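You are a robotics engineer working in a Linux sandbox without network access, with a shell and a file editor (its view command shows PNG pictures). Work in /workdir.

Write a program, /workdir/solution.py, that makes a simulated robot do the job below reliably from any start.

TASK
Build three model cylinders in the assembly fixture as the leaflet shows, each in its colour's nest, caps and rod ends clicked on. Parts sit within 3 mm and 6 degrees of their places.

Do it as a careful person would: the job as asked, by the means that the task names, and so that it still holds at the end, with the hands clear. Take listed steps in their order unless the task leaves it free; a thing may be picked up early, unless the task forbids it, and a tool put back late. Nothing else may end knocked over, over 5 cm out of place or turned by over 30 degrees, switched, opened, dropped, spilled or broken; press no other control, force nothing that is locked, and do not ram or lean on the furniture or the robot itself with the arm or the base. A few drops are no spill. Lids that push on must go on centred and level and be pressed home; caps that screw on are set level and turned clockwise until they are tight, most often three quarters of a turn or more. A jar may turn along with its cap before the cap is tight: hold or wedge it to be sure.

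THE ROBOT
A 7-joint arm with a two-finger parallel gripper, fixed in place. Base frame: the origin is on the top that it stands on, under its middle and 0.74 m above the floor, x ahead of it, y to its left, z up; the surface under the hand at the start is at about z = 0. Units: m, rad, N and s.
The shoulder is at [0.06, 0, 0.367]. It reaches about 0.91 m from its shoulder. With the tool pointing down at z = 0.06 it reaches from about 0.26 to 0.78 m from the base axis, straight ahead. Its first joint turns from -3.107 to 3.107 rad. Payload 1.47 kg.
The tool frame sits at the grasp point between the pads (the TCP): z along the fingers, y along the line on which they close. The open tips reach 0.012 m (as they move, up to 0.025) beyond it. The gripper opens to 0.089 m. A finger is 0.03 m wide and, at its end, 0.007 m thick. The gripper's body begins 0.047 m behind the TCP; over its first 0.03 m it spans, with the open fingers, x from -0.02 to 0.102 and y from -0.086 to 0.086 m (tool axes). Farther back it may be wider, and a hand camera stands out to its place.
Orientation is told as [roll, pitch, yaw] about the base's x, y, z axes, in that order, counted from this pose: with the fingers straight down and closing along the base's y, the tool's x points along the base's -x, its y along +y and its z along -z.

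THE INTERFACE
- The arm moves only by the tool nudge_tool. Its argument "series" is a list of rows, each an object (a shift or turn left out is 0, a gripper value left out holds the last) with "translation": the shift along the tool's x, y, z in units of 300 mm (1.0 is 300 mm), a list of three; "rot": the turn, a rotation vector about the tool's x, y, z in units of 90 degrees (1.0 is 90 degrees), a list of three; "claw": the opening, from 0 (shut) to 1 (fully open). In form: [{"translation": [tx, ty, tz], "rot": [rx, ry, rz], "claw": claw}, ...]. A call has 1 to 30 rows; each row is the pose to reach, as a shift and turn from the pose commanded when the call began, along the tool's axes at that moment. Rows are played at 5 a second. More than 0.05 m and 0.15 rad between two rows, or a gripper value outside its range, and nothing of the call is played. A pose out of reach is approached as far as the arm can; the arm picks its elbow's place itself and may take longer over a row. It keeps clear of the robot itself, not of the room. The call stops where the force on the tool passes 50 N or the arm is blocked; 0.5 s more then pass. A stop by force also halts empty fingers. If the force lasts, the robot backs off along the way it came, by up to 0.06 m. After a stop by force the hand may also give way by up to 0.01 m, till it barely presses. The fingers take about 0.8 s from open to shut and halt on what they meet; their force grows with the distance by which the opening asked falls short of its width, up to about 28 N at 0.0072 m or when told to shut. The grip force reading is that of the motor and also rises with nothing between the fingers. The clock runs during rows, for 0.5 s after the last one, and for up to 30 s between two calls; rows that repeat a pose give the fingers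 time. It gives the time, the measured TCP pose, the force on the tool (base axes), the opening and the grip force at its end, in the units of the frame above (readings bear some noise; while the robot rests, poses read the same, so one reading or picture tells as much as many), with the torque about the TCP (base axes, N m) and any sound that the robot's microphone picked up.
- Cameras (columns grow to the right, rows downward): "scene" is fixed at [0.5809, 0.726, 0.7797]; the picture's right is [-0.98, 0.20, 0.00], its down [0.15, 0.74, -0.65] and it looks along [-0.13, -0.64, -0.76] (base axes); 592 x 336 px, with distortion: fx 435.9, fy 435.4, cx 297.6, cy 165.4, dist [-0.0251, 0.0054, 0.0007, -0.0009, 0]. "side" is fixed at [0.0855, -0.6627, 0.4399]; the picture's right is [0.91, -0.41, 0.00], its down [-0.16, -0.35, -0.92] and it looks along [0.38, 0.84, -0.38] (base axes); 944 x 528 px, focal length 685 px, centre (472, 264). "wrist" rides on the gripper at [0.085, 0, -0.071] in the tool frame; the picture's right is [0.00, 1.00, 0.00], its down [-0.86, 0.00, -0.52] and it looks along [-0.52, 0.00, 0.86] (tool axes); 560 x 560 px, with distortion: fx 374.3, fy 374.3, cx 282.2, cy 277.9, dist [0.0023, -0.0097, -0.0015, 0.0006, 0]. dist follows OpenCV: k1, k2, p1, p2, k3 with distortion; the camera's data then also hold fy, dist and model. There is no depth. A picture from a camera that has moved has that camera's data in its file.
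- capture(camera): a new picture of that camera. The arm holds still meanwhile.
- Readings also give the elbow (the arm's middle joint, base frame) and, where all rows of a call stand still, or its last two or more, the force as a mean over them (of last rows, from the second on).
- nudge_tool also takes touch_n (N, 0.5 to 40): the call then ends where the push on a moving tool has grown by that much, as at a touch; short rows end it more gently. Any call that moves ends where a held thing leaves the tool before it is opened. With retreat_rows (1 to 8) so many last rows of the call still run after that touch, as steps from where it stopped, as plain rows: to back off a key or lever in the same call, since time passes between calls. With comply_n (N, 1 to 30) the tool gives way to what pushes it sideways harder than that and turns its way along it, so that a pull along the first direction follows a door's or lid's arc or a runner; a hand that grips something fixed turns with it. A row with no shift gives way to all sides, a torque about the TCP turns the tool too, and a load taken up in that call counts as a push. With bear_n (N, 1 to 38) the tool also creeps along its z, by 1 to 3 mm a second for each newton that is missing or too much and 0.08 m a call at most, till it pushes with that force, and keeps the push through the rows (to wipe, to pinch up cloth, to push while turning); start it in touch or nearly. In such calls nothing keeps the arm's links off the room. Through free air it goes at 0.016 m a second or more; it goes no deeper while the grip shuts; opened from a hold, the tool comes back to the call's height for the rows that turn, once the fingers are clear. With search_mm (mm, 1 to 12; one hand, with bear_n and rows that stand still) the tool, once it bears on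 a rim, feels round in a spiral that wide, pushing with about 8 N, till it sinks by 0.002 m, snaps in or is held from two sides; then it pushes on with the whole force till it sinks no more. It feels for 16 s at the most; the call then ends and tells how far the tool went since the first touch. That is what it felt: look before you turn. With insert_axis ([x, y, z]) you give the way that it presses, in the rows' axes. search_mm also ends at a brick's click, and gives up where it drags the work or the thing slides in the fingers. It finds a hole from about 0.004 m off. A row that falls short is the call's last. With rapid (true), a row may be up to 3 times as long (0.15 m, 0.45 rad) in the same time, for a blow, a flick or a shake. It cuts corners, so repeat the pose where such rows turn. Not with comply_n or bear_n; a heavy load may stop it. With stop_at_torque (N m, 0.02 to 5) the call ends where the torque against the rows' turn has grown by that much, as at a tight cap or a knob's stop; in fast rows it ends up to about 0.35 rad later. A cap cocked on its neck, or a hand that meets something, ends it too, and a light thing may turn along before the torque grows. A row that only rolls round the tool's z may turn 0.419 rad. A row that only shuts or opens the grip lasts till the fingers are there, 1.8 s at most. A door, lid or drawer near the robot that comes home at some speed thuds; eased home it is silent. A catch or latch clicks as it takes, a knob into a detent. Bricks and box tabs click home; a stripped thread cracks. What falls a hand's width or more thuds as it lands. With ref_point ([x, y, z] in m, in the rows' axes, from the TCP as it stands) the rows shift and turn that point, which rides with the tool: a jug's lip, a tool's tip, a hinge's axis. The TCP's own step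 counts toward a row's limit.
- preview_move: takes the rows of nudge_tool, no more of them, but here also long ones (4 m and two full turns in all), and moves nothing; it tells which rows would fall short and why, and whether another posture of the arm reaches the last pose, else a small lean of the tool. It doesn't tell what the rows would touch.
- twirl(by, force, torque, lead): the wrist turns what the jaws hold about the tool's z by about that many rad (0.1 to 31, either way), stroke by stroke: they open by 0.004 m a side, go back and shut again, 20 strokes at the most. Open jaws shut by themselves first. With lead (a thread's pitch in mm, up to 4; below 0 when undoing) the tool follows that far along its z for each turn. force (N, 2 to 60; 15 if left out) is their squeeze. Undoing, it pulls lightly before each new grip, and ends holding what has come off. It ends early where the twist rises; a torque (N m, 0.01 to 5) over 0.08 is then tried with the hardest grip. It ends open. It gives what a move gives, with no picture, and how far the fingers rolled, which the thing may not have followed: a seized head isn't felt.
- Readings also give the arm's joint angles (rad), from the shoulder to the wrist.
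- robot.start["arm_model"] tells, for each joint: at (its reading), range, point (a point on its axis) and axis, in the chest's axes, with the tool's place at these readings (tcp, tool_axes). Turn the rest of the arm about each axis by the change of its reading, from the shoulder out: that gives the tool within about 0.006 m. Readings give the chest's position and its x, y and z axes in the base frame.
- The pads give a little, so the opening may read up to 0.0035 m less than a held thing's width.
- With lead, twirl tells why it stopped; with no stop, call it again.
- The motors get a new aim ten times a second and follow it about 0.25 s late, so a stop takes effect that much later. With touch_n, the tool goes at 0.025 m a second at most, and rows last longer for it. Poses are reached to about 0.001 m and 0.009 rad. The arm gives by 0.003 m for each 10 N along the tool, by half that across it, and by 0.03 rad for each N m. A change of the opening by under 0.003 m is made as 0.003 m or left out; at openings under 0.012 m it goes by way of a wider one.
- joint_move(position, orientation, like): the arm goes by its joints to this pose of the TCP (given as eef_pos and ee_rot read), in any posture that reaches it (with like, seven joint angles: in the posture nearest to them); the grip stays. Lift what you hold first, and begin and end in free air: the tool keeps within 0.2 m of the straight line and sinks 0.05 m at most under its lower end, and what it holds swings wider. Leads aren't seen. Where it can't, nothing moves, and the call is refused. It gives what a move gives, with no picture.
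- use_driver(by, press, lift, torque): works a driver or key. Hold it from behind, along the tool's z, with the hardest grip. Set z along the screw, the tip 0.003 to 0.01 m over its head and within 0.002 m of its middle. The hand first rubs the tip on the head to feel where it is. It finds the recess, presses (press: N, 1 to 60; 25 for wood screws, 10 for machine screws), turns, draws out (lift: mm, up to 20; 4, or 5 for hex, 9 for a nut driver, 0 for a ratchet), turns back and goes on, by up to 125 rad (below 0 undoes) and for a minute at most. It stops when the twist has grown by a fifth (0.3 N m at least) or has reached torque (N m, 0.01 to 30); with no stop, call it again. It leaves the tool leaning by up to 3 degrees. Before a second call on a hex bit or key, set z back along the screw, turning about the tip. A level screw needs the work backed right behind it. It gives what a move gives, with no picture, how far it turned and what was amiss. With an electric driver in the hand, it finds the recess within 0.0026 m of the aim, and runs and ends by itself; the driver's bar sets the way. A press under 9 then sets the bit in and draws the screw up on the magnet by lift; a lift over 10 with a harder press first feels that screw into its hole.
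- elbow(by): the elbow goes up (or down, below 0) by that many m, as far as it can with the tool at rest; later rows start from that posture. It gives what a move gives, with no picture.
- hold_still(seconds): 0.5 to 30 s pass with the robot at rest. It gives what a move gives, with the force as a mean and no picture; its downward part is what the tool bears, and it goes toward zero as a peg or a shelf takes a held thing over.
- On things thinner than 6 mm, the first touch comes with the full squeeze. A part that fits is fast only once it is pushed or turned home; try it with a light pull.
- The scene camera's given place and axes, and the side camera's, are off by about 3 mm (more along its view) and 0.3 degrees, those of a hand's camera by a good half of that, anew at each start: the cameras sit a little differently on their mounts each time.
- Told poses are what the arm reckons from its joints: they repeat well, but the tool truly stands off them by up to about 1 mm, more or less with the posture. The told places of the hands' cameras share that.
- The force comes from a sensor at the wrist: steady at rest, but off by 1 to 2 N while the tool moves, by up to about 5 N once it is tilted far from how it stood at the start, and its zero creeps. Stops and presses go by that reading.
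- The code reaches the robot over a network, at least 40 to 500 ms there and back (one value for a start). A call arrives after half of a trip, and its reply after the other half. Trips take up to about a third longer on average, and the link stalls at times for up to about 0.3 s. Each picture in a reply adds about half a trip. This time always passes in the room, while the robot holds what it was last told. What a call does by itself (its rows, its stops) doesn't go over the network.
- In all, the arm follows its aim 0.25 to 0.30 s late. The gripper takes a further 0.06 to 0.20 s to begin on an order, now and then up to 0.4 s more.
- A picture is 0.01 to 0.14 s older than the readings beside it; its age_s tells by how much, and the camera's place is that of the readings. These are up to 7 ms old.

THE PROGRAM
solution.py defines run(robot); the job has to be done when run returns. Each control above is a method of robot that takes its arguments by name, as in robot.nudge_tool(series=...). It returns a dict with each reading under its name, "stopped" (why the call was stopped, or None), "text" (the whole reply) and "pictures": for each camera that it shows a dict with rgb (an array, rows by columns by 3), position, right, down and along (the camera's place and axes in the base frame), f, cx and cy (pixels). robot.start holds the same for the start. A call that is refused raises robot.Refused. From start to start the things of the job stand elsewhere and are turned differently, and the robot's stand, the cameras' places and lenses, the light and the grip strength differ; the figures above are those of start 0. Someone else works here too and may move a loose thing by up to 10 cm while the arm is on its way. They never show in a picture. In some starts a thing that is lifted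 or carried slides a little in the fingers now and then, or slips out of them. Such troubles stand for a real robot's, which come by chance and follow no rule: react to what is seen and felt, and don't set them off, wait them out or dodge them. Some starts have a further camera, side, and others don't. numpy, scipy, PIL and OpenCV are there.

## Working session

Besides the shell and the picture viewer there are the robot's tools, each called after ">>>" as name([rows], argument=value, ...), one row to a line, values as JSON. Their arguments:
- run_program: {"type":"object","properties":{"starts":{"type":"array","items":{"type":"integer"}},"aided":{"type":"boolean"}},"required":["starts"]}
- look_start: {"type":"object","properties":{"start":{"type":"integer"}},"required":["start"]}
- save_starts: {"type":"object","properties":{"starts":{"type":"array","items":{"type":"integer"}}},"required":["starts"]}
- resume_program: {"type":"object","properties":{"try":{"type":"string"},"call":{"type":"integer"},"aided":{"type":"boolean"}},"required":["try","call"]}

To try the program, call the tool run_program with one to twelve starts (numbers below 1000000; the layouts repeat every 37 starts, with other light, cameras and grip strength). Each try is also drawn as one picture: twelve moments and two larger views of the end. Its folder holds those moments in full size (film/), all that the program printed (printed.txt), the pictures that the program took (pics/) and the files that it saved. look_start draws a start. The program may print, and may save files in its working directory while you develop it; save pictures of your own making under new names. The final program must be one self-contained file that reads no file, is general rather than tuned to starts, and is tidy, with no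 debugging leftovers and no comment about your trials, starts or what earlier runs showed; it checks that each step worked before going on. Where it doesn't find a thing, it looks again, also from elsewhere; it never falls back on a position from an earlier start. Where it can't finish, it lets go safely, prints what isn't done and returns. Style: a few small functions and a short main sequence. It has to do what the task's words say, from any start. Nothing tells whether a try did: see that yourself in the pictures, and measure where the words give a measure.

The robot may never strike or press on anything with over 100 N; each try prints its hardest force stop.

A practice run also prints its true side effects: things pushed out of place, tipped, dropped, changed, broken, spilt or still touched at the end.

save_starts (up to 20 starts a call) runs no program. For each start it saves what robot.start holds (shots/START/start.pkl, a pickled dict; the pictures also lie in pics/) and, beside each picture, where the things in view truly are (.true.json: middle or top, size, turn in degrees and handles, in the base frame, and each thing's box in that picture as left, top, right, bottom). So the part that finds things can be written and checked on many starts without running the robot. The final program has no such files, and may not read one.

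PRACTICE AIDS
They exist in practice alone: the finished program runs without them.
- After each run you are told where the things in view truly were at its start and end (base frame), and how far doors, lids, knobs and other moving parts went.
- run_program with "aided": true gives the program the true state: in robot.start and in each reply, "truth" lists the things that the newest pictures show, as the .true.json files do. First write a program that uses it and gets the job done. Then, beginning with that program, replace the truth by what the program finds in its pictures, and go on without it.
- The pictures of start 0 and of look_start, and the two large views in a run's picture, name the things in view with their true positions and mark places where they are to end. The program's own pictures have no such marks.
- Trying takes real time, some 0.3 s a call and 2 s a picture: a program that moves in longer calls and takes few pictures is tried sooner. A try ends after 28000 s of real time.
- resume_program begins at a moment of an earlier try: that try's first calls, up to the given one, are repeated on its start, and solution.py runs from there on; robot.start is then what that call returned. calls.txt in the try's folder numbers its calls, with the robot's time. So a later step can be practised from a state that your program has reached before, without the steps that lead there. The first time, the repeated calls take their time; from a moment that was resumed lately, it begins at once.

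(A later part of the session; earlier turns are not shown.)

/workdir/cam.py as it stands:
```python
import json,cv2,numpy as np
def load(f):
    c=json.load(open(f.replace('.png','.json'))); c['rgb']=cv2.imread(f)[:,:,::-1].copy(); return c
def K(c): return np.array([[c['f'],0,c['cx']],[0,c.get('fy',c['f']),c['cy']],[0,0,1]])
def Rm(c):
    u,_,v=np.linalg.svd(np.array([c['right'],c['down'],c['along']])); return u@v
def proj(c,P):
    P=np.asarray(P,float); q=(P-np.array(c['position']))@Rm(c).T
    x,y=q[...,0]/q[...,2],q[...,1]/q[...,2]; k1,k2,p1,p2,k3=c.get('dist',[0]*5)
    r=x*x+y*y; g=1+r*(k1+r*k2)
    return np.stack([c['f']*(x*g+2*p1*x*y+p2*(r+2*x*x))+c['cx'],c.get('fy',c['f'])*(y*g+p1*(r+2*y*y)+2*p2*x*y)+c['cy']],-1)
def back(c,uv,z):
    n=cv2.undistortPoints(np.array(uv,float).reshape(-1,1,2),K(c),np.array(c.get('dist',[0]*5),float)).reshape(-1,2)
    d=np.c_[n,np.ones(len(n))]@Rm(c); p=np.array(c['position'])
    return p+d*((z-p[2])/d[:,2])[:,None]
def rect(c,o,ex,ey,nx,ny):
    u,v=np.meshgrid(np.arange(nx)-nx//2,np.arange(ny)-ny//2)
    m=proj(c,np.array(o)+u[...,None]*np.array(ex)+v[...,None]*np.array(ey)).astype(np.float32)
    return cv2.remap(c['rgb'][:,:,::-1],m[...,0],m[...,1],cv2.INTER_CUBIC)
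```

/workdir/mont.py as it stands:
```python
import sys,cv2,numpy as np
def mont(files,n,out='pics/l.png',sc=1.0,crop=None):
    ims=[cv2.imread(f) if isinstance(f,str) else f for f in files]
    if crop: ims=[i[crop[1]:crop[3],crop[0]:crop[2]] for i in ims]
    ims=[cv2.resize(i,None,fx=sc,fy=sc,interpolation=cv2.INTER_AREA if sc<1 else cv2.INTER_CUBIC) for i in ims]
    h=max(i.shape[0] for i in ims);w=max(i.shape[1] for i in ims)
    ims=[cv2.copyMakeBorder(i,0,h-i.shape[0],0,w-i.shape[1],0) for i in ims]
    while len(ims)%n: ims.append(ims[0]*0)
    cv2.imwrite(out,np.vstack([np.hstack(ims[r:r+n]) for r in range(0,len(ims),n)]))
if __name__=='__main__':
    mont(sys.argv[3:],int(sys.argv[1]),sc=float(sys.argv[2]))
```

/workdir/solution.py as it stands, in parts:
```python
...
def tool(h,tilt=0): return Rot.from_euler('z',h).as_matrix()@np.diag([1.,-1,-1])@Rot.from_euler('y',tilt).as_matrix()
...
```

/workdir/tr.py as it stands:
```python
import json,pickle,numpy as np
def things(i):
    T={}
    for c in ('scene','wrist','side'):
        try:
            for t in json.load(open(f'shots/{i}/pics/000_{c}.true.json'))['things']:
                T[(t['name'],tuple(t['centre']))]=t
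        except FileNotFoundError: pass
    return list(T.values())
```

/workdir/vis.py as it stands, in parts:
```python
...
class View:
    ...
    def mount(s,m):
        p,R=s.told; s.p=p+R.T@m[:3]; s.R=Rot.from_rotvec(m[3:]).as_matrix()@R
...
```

>>> run_program(starts=[2,3,8,11,18,9])

```text
start 2: the program ran to its end; ended at 10 s after 6 calls; force stops 0; side effects: none; picture: runs/008_start2/film.png
truly, at the start (base frame, m): red housing middle [0.422, 0.112, 0.013], turned -62.0 degrees; large piston middle [0.676, 0.336, 0.024], turned 13.0 degrees; short spring middle [0.832, 0.06, 0.006], turned -85.0 degrees; black housing middle [0.525, 0.087, 0.013], turned -155.0 degrees; small piston middle [0.608, 0.244, 0.024], turned -140.0 degrees; short spring middle [0.32, 0.307, 0.006], turned -162.0 degrees; silver housing middle [0.69, 0.093, 0.013], turned -62.0 degrees; large piston middle [0.544, 0.016, 0.024], turned -151.0 degrees; short spring middle [0.46, 0.032, 0.006], turned 29.0 degrees; blue cap middle [0.508, 0.257, 0.006], turned 83.0 degrees; rod end middle [0.309, 0.093, 0.009], turned 2.0 degrees; blue cap middle [0.238, 0.127, 0.006], turned -26.0 degrees; rod end middle [0.251, 0.317, 0.009], turned -127.0 degrees; blue cap middle [0.381, 0.278, 0.006], turned -66.0 degrees; rod end middle [0.168, 0.066, 0.009], turned -21.0 degrees; leaflet middle [0.45, -0.136, 0.133], turned 180.0 degrees
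truly, at the end (base frame, m): red housing middle [0.422, 0.112, 0.013], turned -62.0 degrees; large piston middle [0.676, 0.336, 0.024], turned 13.0 degrees; short spring middle [0.832, 0.06, 0.006], turned -85.0 degrees; black housing middle [0.525, 0.087, 0.013], turned -155.0 degrees; small piston middle [0.608, 0.244, 0.024], turned -140.0 degrees; short spring middle [0.32, 0.307, 0.006], turned -162.0 degrees; silver housing middle [0.69, 0.093, 0.013], turned -62.0 degrees; large piston middle [0.544, 0.016, 0.024], turned -151.0 degrees; short spring middle [0.46, 0.032, 0.006], turned 29.0 degrees; blue cap middle [0.508, 0.257, 0.006], turned 83.0 degrees; rod end middle [0.309, 0.093, 0.009], turned 2.0 degrees; blue cap middle [0.238, 0.127, 0.006], turned -26.0 degrees; rod end middle [0.251, 0.317, 0.009], turned -127.0 degrees; blue cap middle [0.381, 0.278, 0.006], turned -66.0 degrees; rod end middle [0.168, 0.066, 0.009], turned -21.0 degrees
hub [0.36 0.03 0.42] [0.3592, 0.0302, 0.4193] [0.002, 0.0, -0.002] F [-0.2, 0.1, 0.0] w 0.0888 0.1 q [-0.871, -0.838, 0.635, 2.292, 0.459, 1.578, 2.735] 3.0 None {}
high [0.36 0.03 0.5 ] [0.3605, 0.03, 0.5006] [0.005, 0.747, -3.133] F [0.2, 0.3, -0.3] w 0.0888 0.1 q [0.108, -1.203, 0.035, 2.679, -0.072, 0.925, 0.147] 9.7 None {}

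start 3: the program ran to its end; ended at 14 s after 6 calls; force stops 0; side effects: none; picture: runs/008_start3/film.png
truly, at the start (base frame, m): red housing middle [0.268, 0.341, 0.013], turned -16.0 degrees; large piston middle [0.152, 0.299, 0.024], turned 73.0 degrees; short spring middle [0.259, 0.289, 0.006], turned 152.0 degrees; black housing middle [0.12, 0.437, 0.013], turned 32.0 degrees; small piston middle [0.359, 0.296, 0.024], turned -130.0 degrees; short spring middle [0.601, 0.139, 0.006], turned -123.0 degrees; silver housing middle [0.253, 0.108, 0.013], turned 157.0 degrees; large piston middle [0.393, 0.087, 0.024], turned -111.0 degrees; short spring middle [0.352, 0.389, 0.006], turned -161.0 degrees; blue cap middle [0.634, 0.283, 0.006], turned -51.0 degrees; rod end middle [0.564, 0.293, 0.009], turned 82.0 degrees; blue cap middle [0.576, 0.014, 0.006], turned -155.0 degrees; rod end middle [0.729, 0.085, 0.009], turned -24.0 degrees; blue cap middle [0.469, 0.309, 0.006], turned -108.0 degrees; rod end middle [0.562, 0.386, 0.009], turned -96.0 degrees
truly, at the end (base frame, m): red housing middle [0.268, 0.341, 0.013], turned -16.0 degrees; large piston middle [0.152, 0.299, 0.024], turned 73.0 degrees; short spring middle [0.259, 0.289, 0.006], turned 152.0 degrees; black housing middle [0.12, 0.437, 0.013], turned 32.0 degrees; small piston middle [0.359, 0.296, 0.024], turned -130.0 degrees; short spring middle [0.601, 0.139, 0.006], turned -123.0 degrees; silver housing middle [0.253, 0.108, 0.013], turned 157.0 degrees; large piston middle [0.393, 0.087, 0.024], turned -111.0 degrees; short spring middle [0.352, 0.389, 0.006], turned -161.0 degrees; blue cap middle [0.634, 0.283, 0.006], turned -51.0 degrees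; rod end middle [0.564, 0.293, 0.009], turned 82.0 degrees; blue cap middle [0.576, 0.014, 0.006], turned -155.0 degrees; rod end middle [0.729, 0.085, 0.009], turned -24.0 degrees; blue cap middle [0.469, 0.309, 0.006], turned -108.0 degrees; rod end middle [0.562, 0.386, 0.009], turned -96.0 degrees
hub [0.36 0.03 0.42] [0.3606, 0.0306, 0.4209] [0.0, 0.002, 0.0] F [-0.2, -0.2, 0.1] w 0.0888 0.1 q [1.073, -0.829, -0.637, 2.283, -0.454, 1.578, -2.536] 4.5 None {}
high [0.36 0.03 0.5 ] [0.3726, 0.0314, 0.4907] [0.07, 0.676, -2.927] F [-0.5, -0.2, -0.4] w 0.0888 0.1 q [0.148, -1.11, -0.03, 2.641, -0.051, 0.934, -0.047] 13.2 stopped in row 14: the arm was blocked (upper arm on something outside); the commanded pose is now the measured one {'the upper arm leant on something, up to 68 N': '', 'hardest press of base, trunk or arm so far': '68 N', 'stops so far': 1, 'stopped in row 14': 'the arm was blocked (upper arm on something outside); the commanded pose is now the measured one'}

start 8: the program ran to its end; ended at 10 s after 6 calls; force stops 0; side effects: none; picture: runs/008_start8/film.png
truly, at the start (base frame, m): red housing middle [0.232, 0.396, 0.013], turned 115.0 degrees; large piston middle [0.196, 0.069, 0.024], turned 160.0 degrees; short spring middle [0.536, 0.153, 0.006], turned 80.0 degrees; black housing middle [0.16, 0.43, 0.013], turned 66.0 degrees; small piston middle [0.206, 0.255, 0.024], turned 74.0 degrees; short spring middle [0.646, 0.367, 0.006], turned 15.0 degrees; silver housing middle [0.328, 0.055, 0.013], turned 3.0 degrees; large piston middle [0.322, 0.289, 0.024], turned 92.0 degrees; short spring middle [0.442, 0.316, 0.006], turned 112.0 degrees; blue cap middle [0.642, 0.167, 0.006], turned -65.0 degrees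; rod end middle [0.73, 0.173, 0.009], turned 70.0 degrees; blue cap middle [0.311, 0.136, 0.006], turned -120.0 degrees; rod end middle [0.65, -0.019, 0.009], turned -15.0 degrees; blue cap middle [0.538, 0.373, 0.006], turned 115.0 degrees; rod end middle [0.853, 0.146, 0.009], turned -3.0 degrees
truly, at the end (base frame, m): red housing middle [0.232, 0.396, 0.013], turned 115.0 degrees; large piston middle [0.196, 0.069, 0.024], turned 160.0 degrees; short spring middle [0.536, 0.153, 0.006], turned 80.0 degrees; black housing middle [0.16, 0.43, 0.013], turned 66.0 degrees; small piston middle [0.206, 0.255, 0.024], turned 74.0 degrees; short spring middle [0.646, 0.367, 0.006], turned 15.0 degrees; silver housing middle [0.328, 0.055, 0.013], turned 3.0 degrees; large piston middle [0.322, 0.289, 0.024], turned 92.0 degrees; short spring middle [0.442, 0.316, 0.006], turned 112.0 degrees; blue cap middle [0.642, 0.167, 0.006], turned -65.0 degrees; rod end middle [0.73, 0.173, 0.009], turned 70.0 degrees; blue cap middle [0.311, 0.136, 0.006], turned -120.0 degrees; rod end middle [0.65, -0.019, 0.009], turned -15.0 degrees; blue cap middle [0.538, 0.373, 0.006], turned 115.0 degrees; rod end middle [0.853, 0.146, 0.009], turned -3.0 degrees
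hub [0.36 0.03 0.42] [0.3599, 0.0303, 0.4194] [-0.002, -0.002, 0.002] F [-0.2, 0.2, 0.2] w 0.089 0.0 q [-1.398, -1.215, 0.766, 2.236, 0.756, 1.89, 2.354] 3.1 None {}
high [0.36 0.03 0.5 ] [0.3599, 0.0297, 0.4997] [-0.005, 0.752, 3.14] F [-0.6, 0.1, -0.1] w 0.089 0.1 q [-1.183, -1.564, 0.398, 2.583, 1.051, 1.576, -0.789] 9.9 None {}

start 11: the program ran to its end; ended at 11 s after 6 calls; force stops 0; side effects: none; picture: runs/008_start11/film.png
truly, at the start (base frame, m): red housing middle [0.725, -0.171, 0.013], turned 70.0 degrees; large piston middle [0.832, -0.237, 0.024], turned -72.0 degrees; short spring middle [0.301, -0.36, 0.006], turned -79.0 degrees; black housing middle [0.733, -0.373, 0.013], turned 78.0 degrees; small piston middle [0.612, -0.109, 0.024], turned 120.0 degrees; short spring middle [0.357, -0.115, 0.006], turned 78.0 degrees; silver housing middle [0.705, -0.269, 0.013], turned -150.0 degrees; large piston middle [0.595, -0.382, 0.024], turned 162.0 degrees; short spring middle [0.423, -0.278, 0.006], turned 144.0 degrees; blue cap middle [0.479, -0.353, 0.006], turned -5.0 degrees; rod end middle [0.58, -0.164, 0.009], turned 14.0 degrees; blue cap middle [0.285, -0.146, 0.006], turned 47.0 degrees; rod end middle [0.195, -0.187, 0.009], turned -16.0 degrees; blue cap middle [0.181, -0.268, 0.006], turned 102.0 degrees; rod end middle [0.236, -0.355, 0.009], turned -149.0 degrees
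truly, at the end (base frame, m): red housing middle [0.725, -0.171, 0.013], turned 70.0 degrees; large piston middle [0.832, -0.237, 0.024], turned -72.0 degrees; short spring middle [0.301, -0.36, 0.006], turned -79.0 degrees; black housing middle [0.733, -0.373, 0.013], turned 78.0 degrees; small piston middle [0.612, -0.109, 0.024], turned 120.0 degrees; short spring middle [0.357, -0.115, 0.006], turned 78.0 degrees; silver housing middle [0.705, -0.269, 0.013], turned -150.0 degrees; large piston middle [0.595, -0.382, 0.024], turned 162.0 degrees; short spring middle [0.423, -0.278, 0.006], turned 144.0 degrees; blue cap middle [0.479, -0.353, 0.006], turned -5.0 degrees; rod end middle [0.58, -0.164, 0.009], turned 14.0 degrees; blue cap middle [0.285, -0.146, 0.006], turned 47.0 degrees; rod end middle [0.195, -0.187, 0.009], turned -16.0 degrees; blue cap middle [0.181, -0.268, 0.006], turned 102.0 degrees; rod end middle [0.236, -0.355, 0.009], turned -149.0 degrees
hub [0.36 0.03 0.42] [0.3598, 0.0298, 0.4203] [0.0, -0.002, -0.002] F [-0.1, -0.3, 0.4] w 0.0888 0.0 q [-1.82, 0.991, 2.41, 2.267, -0.599, 1.696, -2.361] 3.5 None {}
high [0.36 0.03 0.5 ] [0.36, 0.0306, 0.4998] [0.0, 0.75, 3.142] F [-0.4, -0.1, -0.1] w 0.0888 0.0 q [-2.513, 1.244, 2.927, 2.649, -0.604, 1.082, 0.595] 10.2 None {}

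start 18: the program ran to its end; ended at 11 s after 6 calls; force stops 0; side effects: none; picture: runs/008_start18/film.png
truly, at the start (base frame, m): red housing middle [0.391, -0.377, 0.013], turned 157.0 degrees; large piston middle [0.649, -0.281, 0.024], turned 15.0 degrees; short spring middle [0.656, -0.375, 0.006], turned -138.0 degrees; black housing middle [0.38, -0.056, 0.013], turned -124.0 degrees; small piston middle [0.318, -0.142, 0.024], turned 36.0 degrees; short spring middle [0.594, -0.275, 0.006], turned -123.0 degrees; silver housing middle [0.534, -0.167, 0.013], turned -128.0 degrees; large piston middle [0.226, -0.297, 0.024], turned -156.0 degrees; short spring middle [0.361, -0.322, 0.006], turned 10.0 degrees; blue cap middle [0.141, -0.366, 0.006], turned -121.0 degrees; rod end middle [0.151, 0.011, 0.009], turned -28.0 degrees; blue cap middle [0.106, -0.224, 0.006], turned 126.0 degrees; rod end middle [0.193, -0.035, 0.009], turned 23.0 degrees; blue cap middle [0.003, -0.4, 0.006], turned 35.0 degrees; rod end middle [0.318, -0.283, 0.009], turned -75.0 degrees
truly, at the end (base frame, m): red housing middle [0.391, -0.377, 0.013], turned 157.0 degrees; large piston middle [0.649, -0.281, 0.024], turned 15.0 degrees; short spring middle [0.656, -0.375, 0.006], turned -138.0 degrees; black housing middle [0.38, -0.056, 0.013], turned -124.0 degrees; small piston middle [0.318, -0.142, 0.024], turned 36.0 degrees; short spring middle [0.594, -0.275, 0.006], turned -123.0 degrees; silver housing middle [0.534, -0.167, 0.013], turned -128.0 degrees; large piston middle [0.226, -0.297, 0.024], turned -156.0 degrees; short spring middle [0.361, -0.322, 0.006], turned 10.0 degrees; blue cap middle [0.141, -0.366, 0.006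], turned -121.0 degrees; rod end middle [0.151, 0.011, 0.009], turned -28.0 degrees; blue cap middle [0.106, -0.224, 0.006], turned 126.0 degrees; rod end middle [0.193, -0.035, 0.009], turned 23.0 degrees; blue cap middle [0.003, -0.4, 0.006], turned 35.0 degrees; rod end middle [0.318, -0.283, 0.009], turned -75.0 degrees
hub [0.36 0.03 0.42] [0.3596, 0.0302, 0.4198] [0.0, -0.001, 0.0] F [0.2, -0.1, 0.1] w 0.0887 0.0 q [-1.33, -1.157, 0.766, 2.244, 0.719, 1.838, 2.407] 3.2 None {}
high [0.36 0.03 0.5 ] [0.3597, 0.0307, 0.5006] [0.009, 0.75, -3.136] F [1.2, 1.4, -1.4] w 0.0887 0.0 q [-1.196, -1.574, 0.4, 2.578, 1.051, 1.587, -0.791] 10.2 None {}

start 9: the program ran to its end; ended at 10 s after 6 calls; force stops 0; side effects: none; picture: runs/008_start9/film.png
truly, at the start (base frame, m): red housing middle [0.568, -0.019, 0.013], turned -111.0 degrees; large piston middle [0.538, 0.362, 0.024], turned 34.0 degrees; short spring middle [0.623, 0.171, 0.006], turned 57.0 degrees; black housing middle [0.649, 0.371, 0.013], turned -57.0 degrees; small piston middle [0.669, 0.057, 0.024], turned 108.0 degrees; short spring middle [0.782, 0.141, 0.006], turned -141.0 degrees; silver housing middle [0.683, 0.249, 0.013], turned -111.0 degrees; large piston middle [0.761, 0.225, 0.024], turned -130.0 degrees; short spring middle [0.214, -0.204, 0.006], turned -93.0 degrees; blue cap middle [0.411, -0.122, 0.006], turned 101.0 degrees; rod end middle [0.479, -0.022, 0.009], turned 112.0 degrees; blue cap middle [0.255, -0.141, 0.006], turned 1.0 degrees; rod end middle [0.526, 0.016, 0.009], turned -124.0 degrees; blue cap middle [0.329, 0.068, 0.006], turned -29.0 degrees; rod end middle [0.39, -0.311, 0.009], turned -59.0 degrees; pressure gauge middle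 [0.1, -0.298, 0.026], turned -135.0 degrees
truly, at the end (base frame, m): red housing middle [0.568, -0.019, 0.013], turned -111.0 degrees; large piston middle [0.538, 0.362, 0.024], turned 34.0 degrees; short spring middle [0.623, 0.171, 0.006], turned 57.0 degrees; black housing middle [0.649, 0.371, 0.013], turned -57.0 degrees; small piston middle [0.669, 0.057, 0.024], turned 108.0 degrees; short spring middle [0.782, 0.141, 0.006], turned -141.0 degrees; silver housing middle [0.683, 0.249, 0.013], turned -111.0 degrees; large piston middle [0.761, 0.225, 0.024], turned -130.0 degrees; short spring middle [0.214, -0.204, 0.006], turned -93.0 degrees; blue cap middle [0.411, -0.122, 0.006], turned 101.0 degrees; rod end middle [0.479, -0.022, 0.009], turned 112.0 degrees; blue cap middle [0.255, -0.141, 0.006], turned 1.0 degrees; rod end middle [0.526, 0.016, 0.009], turned -124.0 degrees; blue cap middle [0.329, 0.068, 0.006], turned -29.0 degrees; rod end middle [0.39, -0.311, 0.009], turned -59.0 degrees
hub [0.36 0.03 0.42] [0.36, 0.0301, 0.4209] [-0.002, 0.0, 0.002] F [-0.2, 0.0, -0.2] w 0.089 0.1 q [-0.651, -0.735, 0.518, 2.3, 0.337, 1.51, 2.869] 3.4 None {}
high [0.36 0.03 0.5 ] [0.36, 0.0301, 0.5002] [0.0, 0.749, -3.141] F [0.0, 0.0, 0.1] w 0.089 0.0 q [0.243, -1.204, -0.037, 2.677, -0.225, 0.941, 0.281] 10.1 None {}
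```

```bash
cd /workdir
ls runs/008_start3/film; python3 -c "
from mont import *;import glob
F=sorted(glob.glob('runs/008_start3/film/*'))
mont([F[-1],glob.glob('runs/008_start3/pics/*scene.png')[0],sorted(glob.glob('runs/008_start3/pics/*scene.png'))[-1],'runs/008_start3/pics/000_side.png'],2,sc=0.7)
"
```

```text
00_0s.png
01_0s.png
02_8s.png
03_8s.png
04_8s.png
05_13s.png
06_13s.png
07_14s.png
08_14s.png
09_14s.png
10_14s.png
11_14s.png
```

View /workdir/pics/l.png

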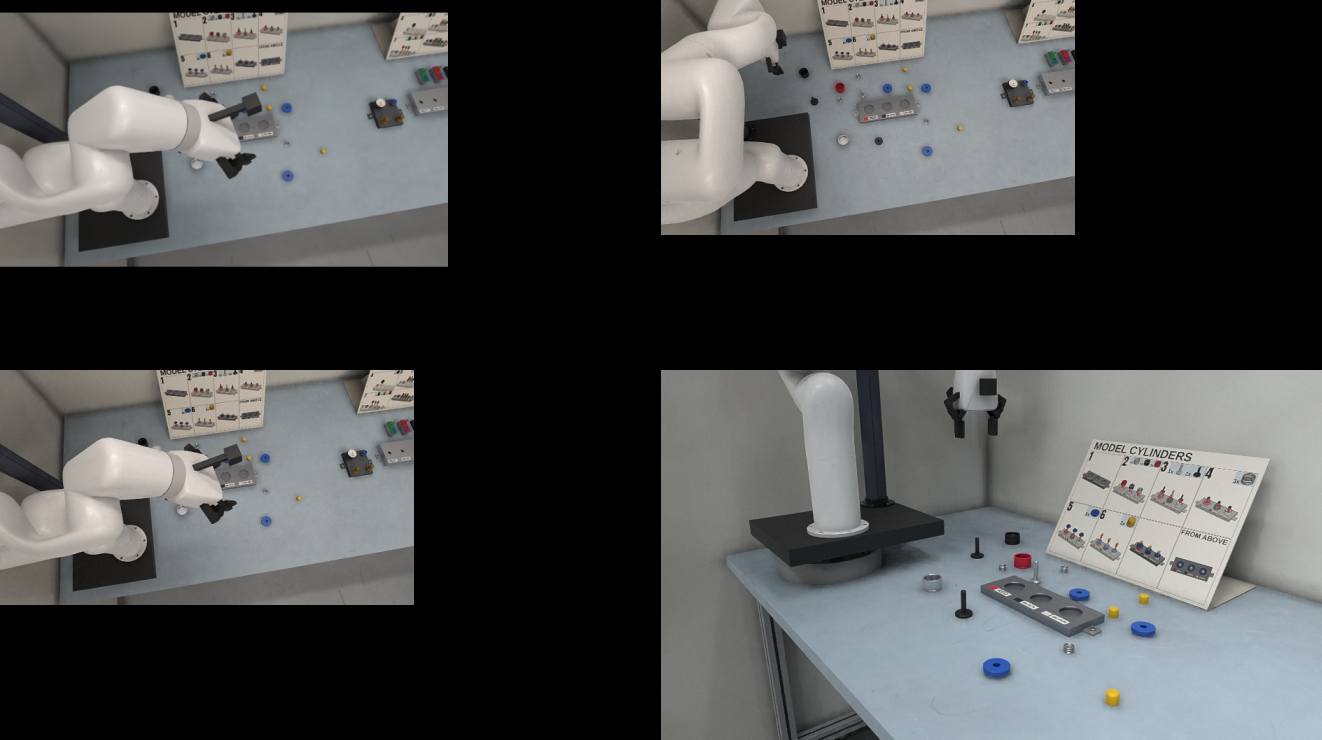

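```bash
cd /workdir
mkdir -p src; cat > src/10_head.py <<'E'
"""Builds three model cylinders in the assembly fixture, step by step as the leaflet shows."""
import itertools
from collections import namedtuple

import cv2
import numpy as np
from scipy.optimize import least_squares
from scipy.spatial.transform import Rotation

UP = np.array([0.0, 0.0, 1.0])

# The robot. Boxes are (low corner, high corner).
SHOULDER = np.array([0.06, 0.0, 0.367])
OPEN = 0.0888
PLATE = ((-0.14, -0.14, 0.068), (0.141, 0.211, 0.101))

# The fixture, in its own frame: x along the nests, y away from the labels, origin under the middle nest.
NEST_X = (-0.075, 0.0, 0.075)
TOP = 0.0162
SWATCHES = [((x - 0.028, -0.0455, TOP), (x - 0.012, -0.0325, TOP)) for x in NEST_X]
LABELS = [((x - 0.009, -0.0455, TOP), (x + 0.029, -0.0325, TOP)) for x in NEST_X]
FIXTURE = [((-0.12, -0.051, 0), (0.12, 0.039, TOP)), ((-0.138, -0.017, 0), (0.138, 0.005, 0.008))]


class Trouble(Exception):
    """A step can't be done."""


# ---------------------------------------------------------------- geometry

def unit(v):
    return v / np.maximum(np.linalg.norm(v, axis=-1, keepdims=True), 1e-12)


def wrap(angle):
    return (angle + np.pi) % (2 * np.pi) - np.pi


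def flat(angle):
    return np.array([np.cos(angle), np.sin(angle), 0.0])


def about_z(angle):
    return np.array([flat(angle), flat(angle + np.pi / 2), UP]).T


def at_height(p, z):
    return np.array([p[0], p[1], z])


def bearing(p):
    return np.arctan2(p[1] - SHOULDER[1], p[0] - SHOULDER[0])


def span(p):
    return np.hypot(p[0] - SHOULDER[0], p[1] - SHOULDER[1])


def tool_axes(heading, tilt=0.0):
    """The tool with its camera toward `heading` and its fingers leaning that way by `tilt`."""
    c, s = np.cos(tilt), np.sin(tilt)
    return about_z(heading) @ np.array([[c, 0, s], [0, -1, 0], [s, 0, -c]])


def tip_length(width):
    """How far the finger tips reach beyond the TCP: they swing on 55 mm links."""
    return np.sqrt(0.055 ** 2 - (width / 2 - 0.009) ** 2) - 0.030


def finger_boxes(width):
    """Tips, shanks and knuckles of both fingers, in the tool frame."""
    y, z = width / 2, tip_length(width)
    one = [((-0.0155, y, z - 0.02), (0.0155, y + 0.0075, z)),
           ((-0.0155, y, z - 0.06), (0.0155, y + 0.0145, z - 0.018)),
           ((-0.02, y, z - 0.085), (0.02, y + 0.042, z - 0.042))]
    return one + [((a[0], -b[1], a[2]), (b[0], -a[1], b[2])) for a, b in one]


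def box_points(box, step=1.0):
    axes = [np.linspace(a, b, 1 + int(np.ceil((b - a) / step))) for a, b in zip(*box)]
    return np.stack(np.meshgrid(*axes, indexing="ij"), -1).reshape(-1, 3)


def box_distance(points, box):
    beyond = np.maximum(np.array(box[0]) - points, points - np.array(box[1]))
    return np.linalg.norm(np.maximum(beyond, 0), axis=-1) + np.minimum(beyond.max(-1), 0)


def circle(radius, z, count=40):
    """Points of a level circle and its tangents there."""
    a = np.arange(count) * 2 * np.pi / count
    return (np.c_[radius * np.cos(a), radius * np.sin(a), np.full(count, z)],
            np.c_[-np.sin(a), np.cos(a), np.zeros(count)])


class Frame(namedtuple("Frame", "x y yaw")):
    """A frame that lies on the table."""

    def to_base(self, points):
        return np.asarray(points) @ about_z(self.yaw).T + [self.x, self.y, 0]

    def from_base(self, points):
        return (np.asarray(points) - [self.x, self.y, 0]) @ about_z(self.yaw)

E
cat > src/20_view.py <<'E'

# ---------------------------------------------------------------- pictures

class View:
    """A hand camera picture with its camera; `mount` corrects the told place and axes."""

    def __init__(self, picture, mount, width):
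        self.rgb = np.asarray(picture["rgb"], np.float32)
        axes = np.array([picture["right"], picture["down"], picture["along"]])
        self.told = np.array(picture["position"], float), Rotation.from_matrix(axes).as_matrix()
        self.focal = np.array([picture["f"], picture.get("fy", picture["f"])])
        self.centre = np.array([picture["cx"], picture["cy"]])
        self.dist = np.array(picture.get("dist", np.zeros(5)), float)
        self.remount(mount)
        self.free = np.zeros(self.rgb.shape[:2], np.uint8)
        self.free[2:-2, 2:-2] = 1

    def remount(self, mount):
        position, axes = self.told
        self.eye = position + axes.T @ mount[:3]
        self.axes = Rotation.from_rotvec(mount[3:]).as_matrix() @ axes

    def project(self, points):
        q = (points - self.eye) @ self.axes.T
        xy = np.clip(q[..., :2] / np.maximum(q[..., 2:], 1e-3), -1.5, 1.5)
        x, y, r2 = xy[..., 0], xy[..., 1], (xy ** 2).sum(-1)
        k1, k2, p1, p2 = self.dist[:4]
        gain = 1 + r2 * (k1 + r2 * k2)
        return np.stack([x * gain + 2 * p1 * x * y + p2 * (r2 + 2 * x * x),
                         y * gain + 2 * p2 * x * y + p1 * (r2 + 2 * y * y)], -1) * self.focal + self.centre

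    def on_plane(self, pixel, z):
        ray = np.append((np.asarray(pixel) - self.centre) / self.focal, 1) @ self.axes
        return self.eye + ray * (z - self.eye[2]) / min(ray[2], -1e-3)

    def sample(self, pixels, image=None):
        image = self.rgb if image is None else image
        grid = pixels.reshape(-1, pixels.shape[-2], 2).astype(np.float32)
        return cv2.remap(image, grid, None, cv2.INTER_LINEAR).reshape(pixels.shape[:-1] + image.shape[2:])

    def colours(self, points):
        return self.sample(self.project(points))

    def sees(self, points):
        return self.sample(self.project(points), self.free) > 0

    def hide(self, points, margin=3):
        """Mask the convex hull of these points."""
        hull = cv2.convexHull(self.project(points).astype(np.int32))
        cv2.fillConvexPoly(self.free, hull, 0)
        cv2.polylines(self.free, [hull], True, 0, 2 * margin)

    def edges(self, points, tangents, reach):
        """The strongest edge within `reach` pixels of each point: its pixel, normal and weight."""
        pixels = self.project(points)
        along = unit(self.project(points + 1e-4 * tangents) - pixels)
        normal = along[:, ::-1] * [1, -1]
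        steps = np.arange(-reach - 1.5, reach + 1.6, 0.5)
        lines = pixels[:, None] + steps[:, None] * normal[:, None]
        profile = sum(self.sample(lines + side * along[:, None]) for side in (-1, 0, 1)) / 3
        slope, steps = np.linalg.norm(profile[:, 4:] - profile[:, :-4], axis=2), steps[2:-2]
        best = 1 + np.argmax((slope * np.exp(-0.5 * (steps / reach) ** 2))[:, 1:-1], 1)
        a, b, c = (slope[np.arange(len(best)), best + k] for k in (-1, 0, 1))
        offset = steps[best] + np.clip(0.25 * (a - c) / np.minimum(a - 2 * b + c, -1e-3), -0.5, 0.5)
        found = pixels + offset[:, None] * normal
        free = (self.sample(pixels, self.free) > 0) & (self.sample(found, self.free) > 0)
        return found, normal, np.clip((b - 4) / 15, 0, 1) * free


def reddish(rgb):
    return rgb[..., 0] > 1.45 * rgb[..., 1:].max(-1) + 10

E
cat > src/30_fixture.py <<'E'

# ---------------------------------------------------------------- finding the fixture

def label_edges():
    points, tangents = [], []
    for box in SWATCHES + LABELS:
        corners = box_points(box)[[0, 1, 3, 2, 0]]
        for a, b in zip(corners, corners[1:]):
            share = np.linspace(0.12, 0.88, int(np.linalg.norm(b - a) / 0.0025))[:, None]
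            points.append(a + share * (b - a))
            tangents.append(unit(b - a) + 0 * share)
    return np.vstack(points), np.vstack(tangents)


def fit_fixture(views, frame, mount, reaches):
    """Fit the fixture's place and the camera's mount to the label edges; also the share that agrees."""
    points, tangents = label_edges()
    leeway = np.repeat([0.002, 0.003], 3) * (1 if len(views) > 2 else 0.01)

    def misses(x, matches):
        model = Frame(*x[:3]).to_base(points)
        for view, (found, normal, _) in zip(views, matches):
            view.remount(x[3:])
            yield ((view.project(model) - found) * normal).sum(1)

    def cost(x, matches):
        return np.concatenate([m * w for m, (_, _, w) in zip(misses(x, matches), matches)]
                              + [(x[3:] - mount) / leeway])

    x = np.r_[frame, mount]
    for reach in reaches:
        frame = Frame(*x[:3])
        matches = [v.edges(frame.to_base(points), tangents @ about_z(frame.yaw).T, reach) for v in views]
        x = least_squares(cost, x, args=(matches,), loss="cauchy", f_scale=reach / 3, x_scale=0.001).x
    agree = np.mean([(abs(m) < 0.8) * w for m, (_, _, w) in zip(misses(x, matches), matches)])
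    return Frame(*x[:3]), x[3:], agree


def spot_fixture(view):
    """The fixture's frame, from its red swatch and the row of labels; None if it isn't in view."""
    strip = box_points(((-0.115, -0.05, TOP), (0.115, -0.028, TOP)), 0.003)
    strip = strip[np.all([box_distance(strip, box) > 0.001 for box in SWATCHES], 0)]
    white = np.any([box_distance(strip, box) < 1e-6 for box in LABELS], 0)
    pattern, yaws = unit(white - white.mean()), np.radians(np.arange(0, 360, 2))
    _, _, stats, centres = cv2.connectedComponentsWithStats((reddish(view.rgb) * view.free).astype(np.uint8))
    guesses = []
    for centre, swatch in itertools.product(centres[1:][stats[1:, 4] > 15], SWATCHES):
        anchor, middle = view.on_plane(centre, TOP), np.mean(swatch, 0)
        frames = [Frame(*(anchor - about_z(yaw) @ middle)[:2], yaw) for yaw in yaws]
        grey = view.colours(np.array([f.to_base(strip) for f in frames])).mean(-1)
        likeness = unit(grey - grey.mean(1, keepdims=True)) @ pattern
        guesses.append((likeness.max(), frames[likeness.argmax()]))
    fits = [fit_fixture([view], frame, np.zeros(6), (3, 2, 2)) for _, frame in sorted(guesses)[-4:]]
    frame, _, agree = max(fits, key=lambda fit: fit[2], default=(None, None, 0))
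    return frame if agree > 0.6 else None

E
cat > t3.py <<'E'
import glob,sys,pickle
exec(''.join(open(f).read() for f in sorted(glob.glob('src/[123]*'))))
from cam import load
from tr import things
out={}
for s in range(20):
    res=[]
    for c in ('wrist','side','scene'):
        v=View(load(f'shots/{s}/pics/000_{c}.png'),np.zeros(6),OPEN); f=spot_fixture(v); res.append(f)
    print(s,[None if f is None else tuple(np.round(f,3).tolist()) for f in res])
    f=next((f for f in res if f),None)
    if f:
        T=things(s); P=f.from_base([t['centre'] for t in T if t['name'] not in('leaflet','pressure gauge')]); R=np.array([t['size'][0]/2 for t in T if t['name'] not in('leaflet','pressure gauge')])
        P[:,2]=0.004
        print('    u',P[:,0].min().round(3),P[:,0].max().round(3),'v',P[:,1].min().round(3),P[:,1].max().round(3),'gap',(np.min([box_distance(P,b) for b in FIXTURE],0)-R).min().round(4),[(f.from_base(t['centre']).round(3).tolist(),round(float(wrap(np.radians(t['yaw'])-f.yaw)),3)) for t in T if t['name']=='leaflet'])
E
python3 t3.py
```

```text
0 [(0.442, 0.125, 3.929), (0.444, 0.125, 3.928), (0.436, 0.126, 3.928)]
    u -0.264 0.377 v -0.256 0.18 gap 0.0131 []
1 [None, None, (0.473, 0.091, 3.927)]
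    u -0.378 0.293 v -0.163 0.174 gap -0.0024 [([-0.047, 0.306, 0.133], 0.035)]
2 [None, (0.457, 0.177, 3.153), (0.451, 0.179, 3.145)]
    u -0.374 0.29 v -0.157 0.162 gap 0.0052 [([0.011, 0.313, 0.133], -0.012)]
3 [(0.449, 0.22, -0.003), (0.447, 0.221, 0.003), (0.451, 0.219, -0.002)]
    u -0.33 0.28 v -0.206 0.216 gap 0.0242 []
4 [(0.523, 0.178, 3.14), (0.447, 0.184, 3.145), (0.445, 0.176, 3.145)]
    u -0.235 0.357 v -0.269 0.156 gap 0.0006 [([0.073, 0.314, 0.133], 0.002)]
5 [None, (0.476, 0.167, 3.931), (0.475, 0.153, 3.933)]
    u -0.295 0.269 v -0.169 0.159 gap 0.0084 [([-0.025, 0.313, 0.133], -0.004)]
6 [None, (0.441, 0.051, 3.928), (0.438, 0.057, 3.932)]
    u -0.39 0.233 v -0.246 0.132 gap 0.0042 []
7 [(0.476, 0.087, 3.929), None, (0.47, 0.091, 3.934)]
    u -0.404 0.281 v -0.171 0.129 gap 0.0066 []
8 [None, None, None]
9 [None, (0.477, 0.083, 3.929), (0.475, 0.08, 3.929)]
    u -0.325 0.389 v -0.154 0.216 gap 0.0233 []
10 [(0.507, 0.127, 3.923), (0.513, 0.125, 3.926), (0.506, 0.125, 3.931)]
    u -0.324 0.298 v -0.185 0.19 gap 0.0087 []
11 [None, (0.447, -0.228, 3.135), (0.455, -0.227, 3.149)]
    u -0.385 0.266 v -0.12 0.153 gap 0.003 []
12 [(0.458, 0.073, 3.927), (0.403, 0.016, 3.926), (0.411, 0.019, 3.935)]
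    u -0.281 0.369 v -0.133 0.254 gap 0.0029 [([0.081, 0.312, 0.133], 0.0)]
13 [(0.475, 0.162, 3.93), (0.475, 0.165, 3.93), (0.475, 0.152, 3.928)]
    u -0.325 0.238 v -0.212 0.144 gap -0.0014 []
14 [(0.478, 0.088, 3.927), None, (0.479, 0.089, 3.936)]
    u -0.263 0.315 v -0.151 0.179 gap 0.0036 []
15 [(0.441, 0.126, 3.926), (0.441, 0.131, 3.932), (0.445, 0.127, 3.922)]
    u -0.397 0.397 v -0.269 0.203 gap 0.0392 []
16 [(0.511, 0.126, 3.927), (0.511, 0.125, 3.928), (0.508, 0.116, 3.93)]
    u -0.323 0.315 v -0.189 0.208 gap 0.0347 []
17 [(0.403, 0.161, 3.924), (0.402, 0.162, 3.928), (0.406, 0.158, 3.934)]
    u -0.331 0.208 v -0.194 0.245 gap 0.0054 [([0.021, 0.299, 0.133], 0.038)]
18 [None, (0.354, -0.226, 3.138), (0.343, -0.229, 3.143)]
    u -0.303 0.35 v -0.237 0.175 gap 0.0089 []
19 [None, (0.442, 0.058, 3.931), (0.448, 0.057, 3.924)]
    u -0.334 0.224 v -0.249 0.23 gap 0.0 [([-0.049, 0.29, 0.133], -0.039)]
```

```bash
cd /workdir
python3 - <<'E'
s=open('src/20_view.py').read()
s=s.replace('''        self.free[2:-2, 2:-2] = 1
''','''        self.free[2:-2, 2:-2] = 1
        self.tool = self.told[1].T @ CAMERA_AXES
        self.tcp = self.told[0] - self.tool @ CAMERA
        for box in finger_boxes(width):
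            self.hide(self.tcp + box_points(box) @ self.tool.T, 6)
''')
open('src/20_view.py','w').write(s)
s=open('src/30_fixture.py').read()
s=s.replace('agree > 0.6','agree > 0.78')
open('src/30_fixture.py','w').write(s)
s=open('src/10_head.py').read()
s=s.replace('''OPEN = 0.0888
''','''OPEN = 0.0888
CAMERA = np.array([0.085, 0.0, -0.071])
CAMERA_AXES = np.array([[0, 1, 0], [-0.857, 0, -0.5153], [-0.5153, 0, 0.857]])
''')
open('src/10_head.py','w').write(s)
E
cat > src/60_arm.py <<'E'

# ---------------------------------------------------------------- moving

Pose = namedtuple("Pose", "at heading tilt")


class Arm:
    """Moves the tool to poses in the base frame and keeps the elbow upright."""

    def __init__(self, robot):
        self.robot, self.mount = robot, np.zeros(6)
        self.at, self.axes = np.zeros(3), np.eye(3)
        self.take(robot.start)

    def take(self, reply, trust=1.0):
        """Note a reply and draw the reckoned command toward the measured pose."""
        self.reply = reply
        self.measured = np.array(reply["eef_pos"])
        axes = Rotation.from_euler("xyz", reply["ee_rot"]).as_matrix() @ tool_axes(np.pi)
        slack = Rotation.from_matrix(self.axes.T @ axes).as_rotvec()
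        if reply["stopped"] or np.linalg.norm(self.measured - self.at) > 0.002 or np.linalg.norm(slack) > 0.02:
            trust = 1.0
        self.at = self.at + trust * (self.measured - self.at)
        self.axes = self.axes @ Rotation.from_rotvec(trust * slack).as_matrix()
        self.width, self.force = reply["gripper_width"], np.array(reply["ft_force"])

    @property
    def pose(self):
        heading = np.arctan2(self.axes[0, 1], -self.axes[1, 1])
        return Pose(self.at, heading, np.arctan2(self.axes[2, 0], -self.axes[2, 2]))

    def rows(self, poses):
        return [dict(translation=(self.axes.T @ (p.at - self.at) / 0.3).tolist(),
                     rot=(Rotation.from_matrix(self.axes.T @ tool_axes(p.heading, p.tilt)).as_rotvec()
                          / (np.pi / 2)).tolist()) for p in poses]

    def move(self, *goals, width=None, step=0.04, **options):
        """Go through the goals; False if the move was stopped."""
        poses = between(self.pose, *goals, step=step)
        while poses:
            batch, poses = poses[:28], poses[28:]
            rows = self.rows(batch if poses else batch + batch[-1:])
            if width is not None:
                rows[0]["claw"] = min(width / OPEN, 1.0)
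            reply = self.robot.nudge_tool(series=rows, **options)
            self.at, self.axes = batch[-1].at, tool_axes(*batch[-1][1:])
            self.take(reply, 0.4)
            if reply["stopped"]:
                return False
        return True

    def grip(self, width):
        self.take(self.robot.nudge_tool(series=[dict(claw=min(width / OPEN, 1.0))]), 0.0)

    def unwind(self, at):
        """Go to `at` and take the upright posture, with the camera on the outer side."""
        start = self.pose
        self.move(start._replace(at=at_height(start.at, at[2])), start._replace(at=at), width=OPEN)
        self.take(self.robot.joint_move(position=at.tolist(), orientation=[0.0, 0.0, np.pi],
                                        like=[0.0, -0.2, 0.0, 2.1, 0.0, 1.2, 0.0]))

    def raise_elbow(self):
        aside = (np.array(self.reply["elbow"]) - SHOULDER) @ flat(bearing(self.at) + np.pi / 2)
        if abs(aside) > 0.09:
            self.take(self.robot.elbow(by=0.2), 0.4)

    def look(self):
        return View(self.robot.capture(camera="wrist")["pictures"]["wrist"], self.mount, self.width)


def between(*poses, step=0.04):
    """Poses along straight lines; the hand turns the way that keeps its last joint off the limit."""
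    path = []
    for a, b in zip(poses, poses[1:]):
        first, last = (bearing(p.at) + wrap(p.heading - bearing(p.at)) for p in (a, b))
        turn = np.hypot(last - first, b.tilt - a.tilt)
        count = 1 + int(max(np.linalg.norm(b.at - a.at) / step, turn / 0.125))
        path += [Pose(a.at + s * (b.at - a.at), first + s * (last - first), a.tilt + s * (b.tilt - a.tilt))
                 for s in np.arange(1, count + 1) / count]
    return path

E
cat > src/70_tmp.py <<'E'
def overview(spot, height=0.34):
    """A pose from which the camera looks down on this spot of the table."""
    heading, reach = bearing(spot), np.clip(span(spot), 0.15, 0.85)
    tilt = np.interp(reach, [0.15, 0.35, 0.55, 0.85], [-0.3, 0.0, 0.26, 0.7])
    eye = at_height(SHOULDER, height) + flat(heading) * (reach + height * np.tan(0.26 - tilt))
    return Pose(eye - tool_axes(heading, tilt) @ CAMERA, heading, tilt)


def find_fixture(arm):
    hub = np.array([0.47, 0.0, 0.36])
    arm.unwind(hub)
    for heading, tilt in ((0, 0.2), (-1.0, -0.1), (1.0, -0.1), (1.0, 0.5), (-1.0, 0.5), (0, 0.7), (0, -0.3)):
        arm.move(Pose(hub, heading, tilt))
        frame = spot_fixture(arm.look())
        if frame:
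            return frame
    raise Trouble("the fixture isn't in sight")


def calibrate(arm, frame):
    middle, views = frame.to_base([0, -0.03, 0]), []
    for z, turn in ((0.2, -1.4), (0.2, 0.0), (0.2, 1.4), (0.11, 0.7), (0.11, -0.7)):
        arm.move(Pose(at_height(middle, z), bearing(middle) + turn, 0.0))
        arm.raise_elbow()
        views.append(arm.look())
    frame, arm.mount, agree = fit_fixture(views, frame, arm.mount, (9, 5, 3, 2))
    print("CAL", list(map(float, frame)), arm.mount.round(6).tolist(), agree)
    return frame


def run(robot):
    arm = Arm(robot)
    frame = calibrate(arm, find_fixture(arm))
    arm.move(arm.pose._replace(at=at_height(arm.at, 0.25)))
    for x, y in ((-0.11, -0.14), (-0.33, -0.14), (-0.33, 0.12), (-0.11, 0.12), (0.11, 0.12), (0.33, 0.12), (0.33, -0.14), (0.11, -0.14)):
        arm.move(overview(frame.to_base([x, y, 0])))
        arm.raise_elbow()
        arm.look()
E
cat > dev.py <<'E'


_run = run
class _Log:
    def __init__(s, robot):
        s._r = robot; s.start = robot.start; s.Refused = robot.Refused; s.f = open('log.txt', 'w'); s.n = 0; s.k = 0
    def __getattr__(s, name):
        fn = getattr(s._r, name)
        def call(**kw):
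            import sys
            r = fn(**kw); s.n += 1
            who = '<'.join(f.f_code.co_name for f in (sys._getframe(1), sys._getframe(2), sys._getframe(3)))
            o = {k: v for k, v in kw.items() if k != 'series'}
            if 'eef_pos' in r:
                extra = [l[:110] for l in r['text'].split('\n') if l.split(':')[0] not in ('clock','eef_pos','ee_rot','ft_force','ft_torque','gripper_width','grasp_force','joint angles','elbow',"joints allow a turn about the tool's z of",'chest position','chest axes','mean force','stops so far')]
                s.f.write(f"{s.n} t{r['clock']} {name[:5]} {who} {o or ''} p{r['eef_pos']} r{r['ee_rot']} F{r['ft_force']} w{r['gripper_width']} g{r['grasp_force']} q{r['joint angles']} e{r['elbow']} {extra or ''}\n")
            else:
                if name == 'capture': s.k += 1
                s.f.write(f"{s.n} {name} #{s.k} {who} {o or ''} {r['text'][:150]}\n")
            s.f.flush(); s.last = r
            return r
        return call
def run(robot):
    global LOG
    LOG = _Log(robot)
    _run(LOG)
def dbg(*a):
    if 'LOG' in globals(): LOG.f.write('## ' + ' '.join(str(np.round(x, 4).tolist()) if isinstance(x, (np.ndarray, float, np.floating)) else str(x) for x in a) + '\n')
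E
cat > build.sh <<'E'
#!/bin/bash
cd /workdir
if [ "$1" = dev ]; then cat src/[0-9]*.py dev.py > solution.py; else cat src/[0-9]*.py | grep -v '^ *dbg(' > solution.py; fi
python3 -m py_compile solution.py && wc -l solution.py
E
chmod +x build.sh; ./build.sh dev
```

```text
385 solution.py
```

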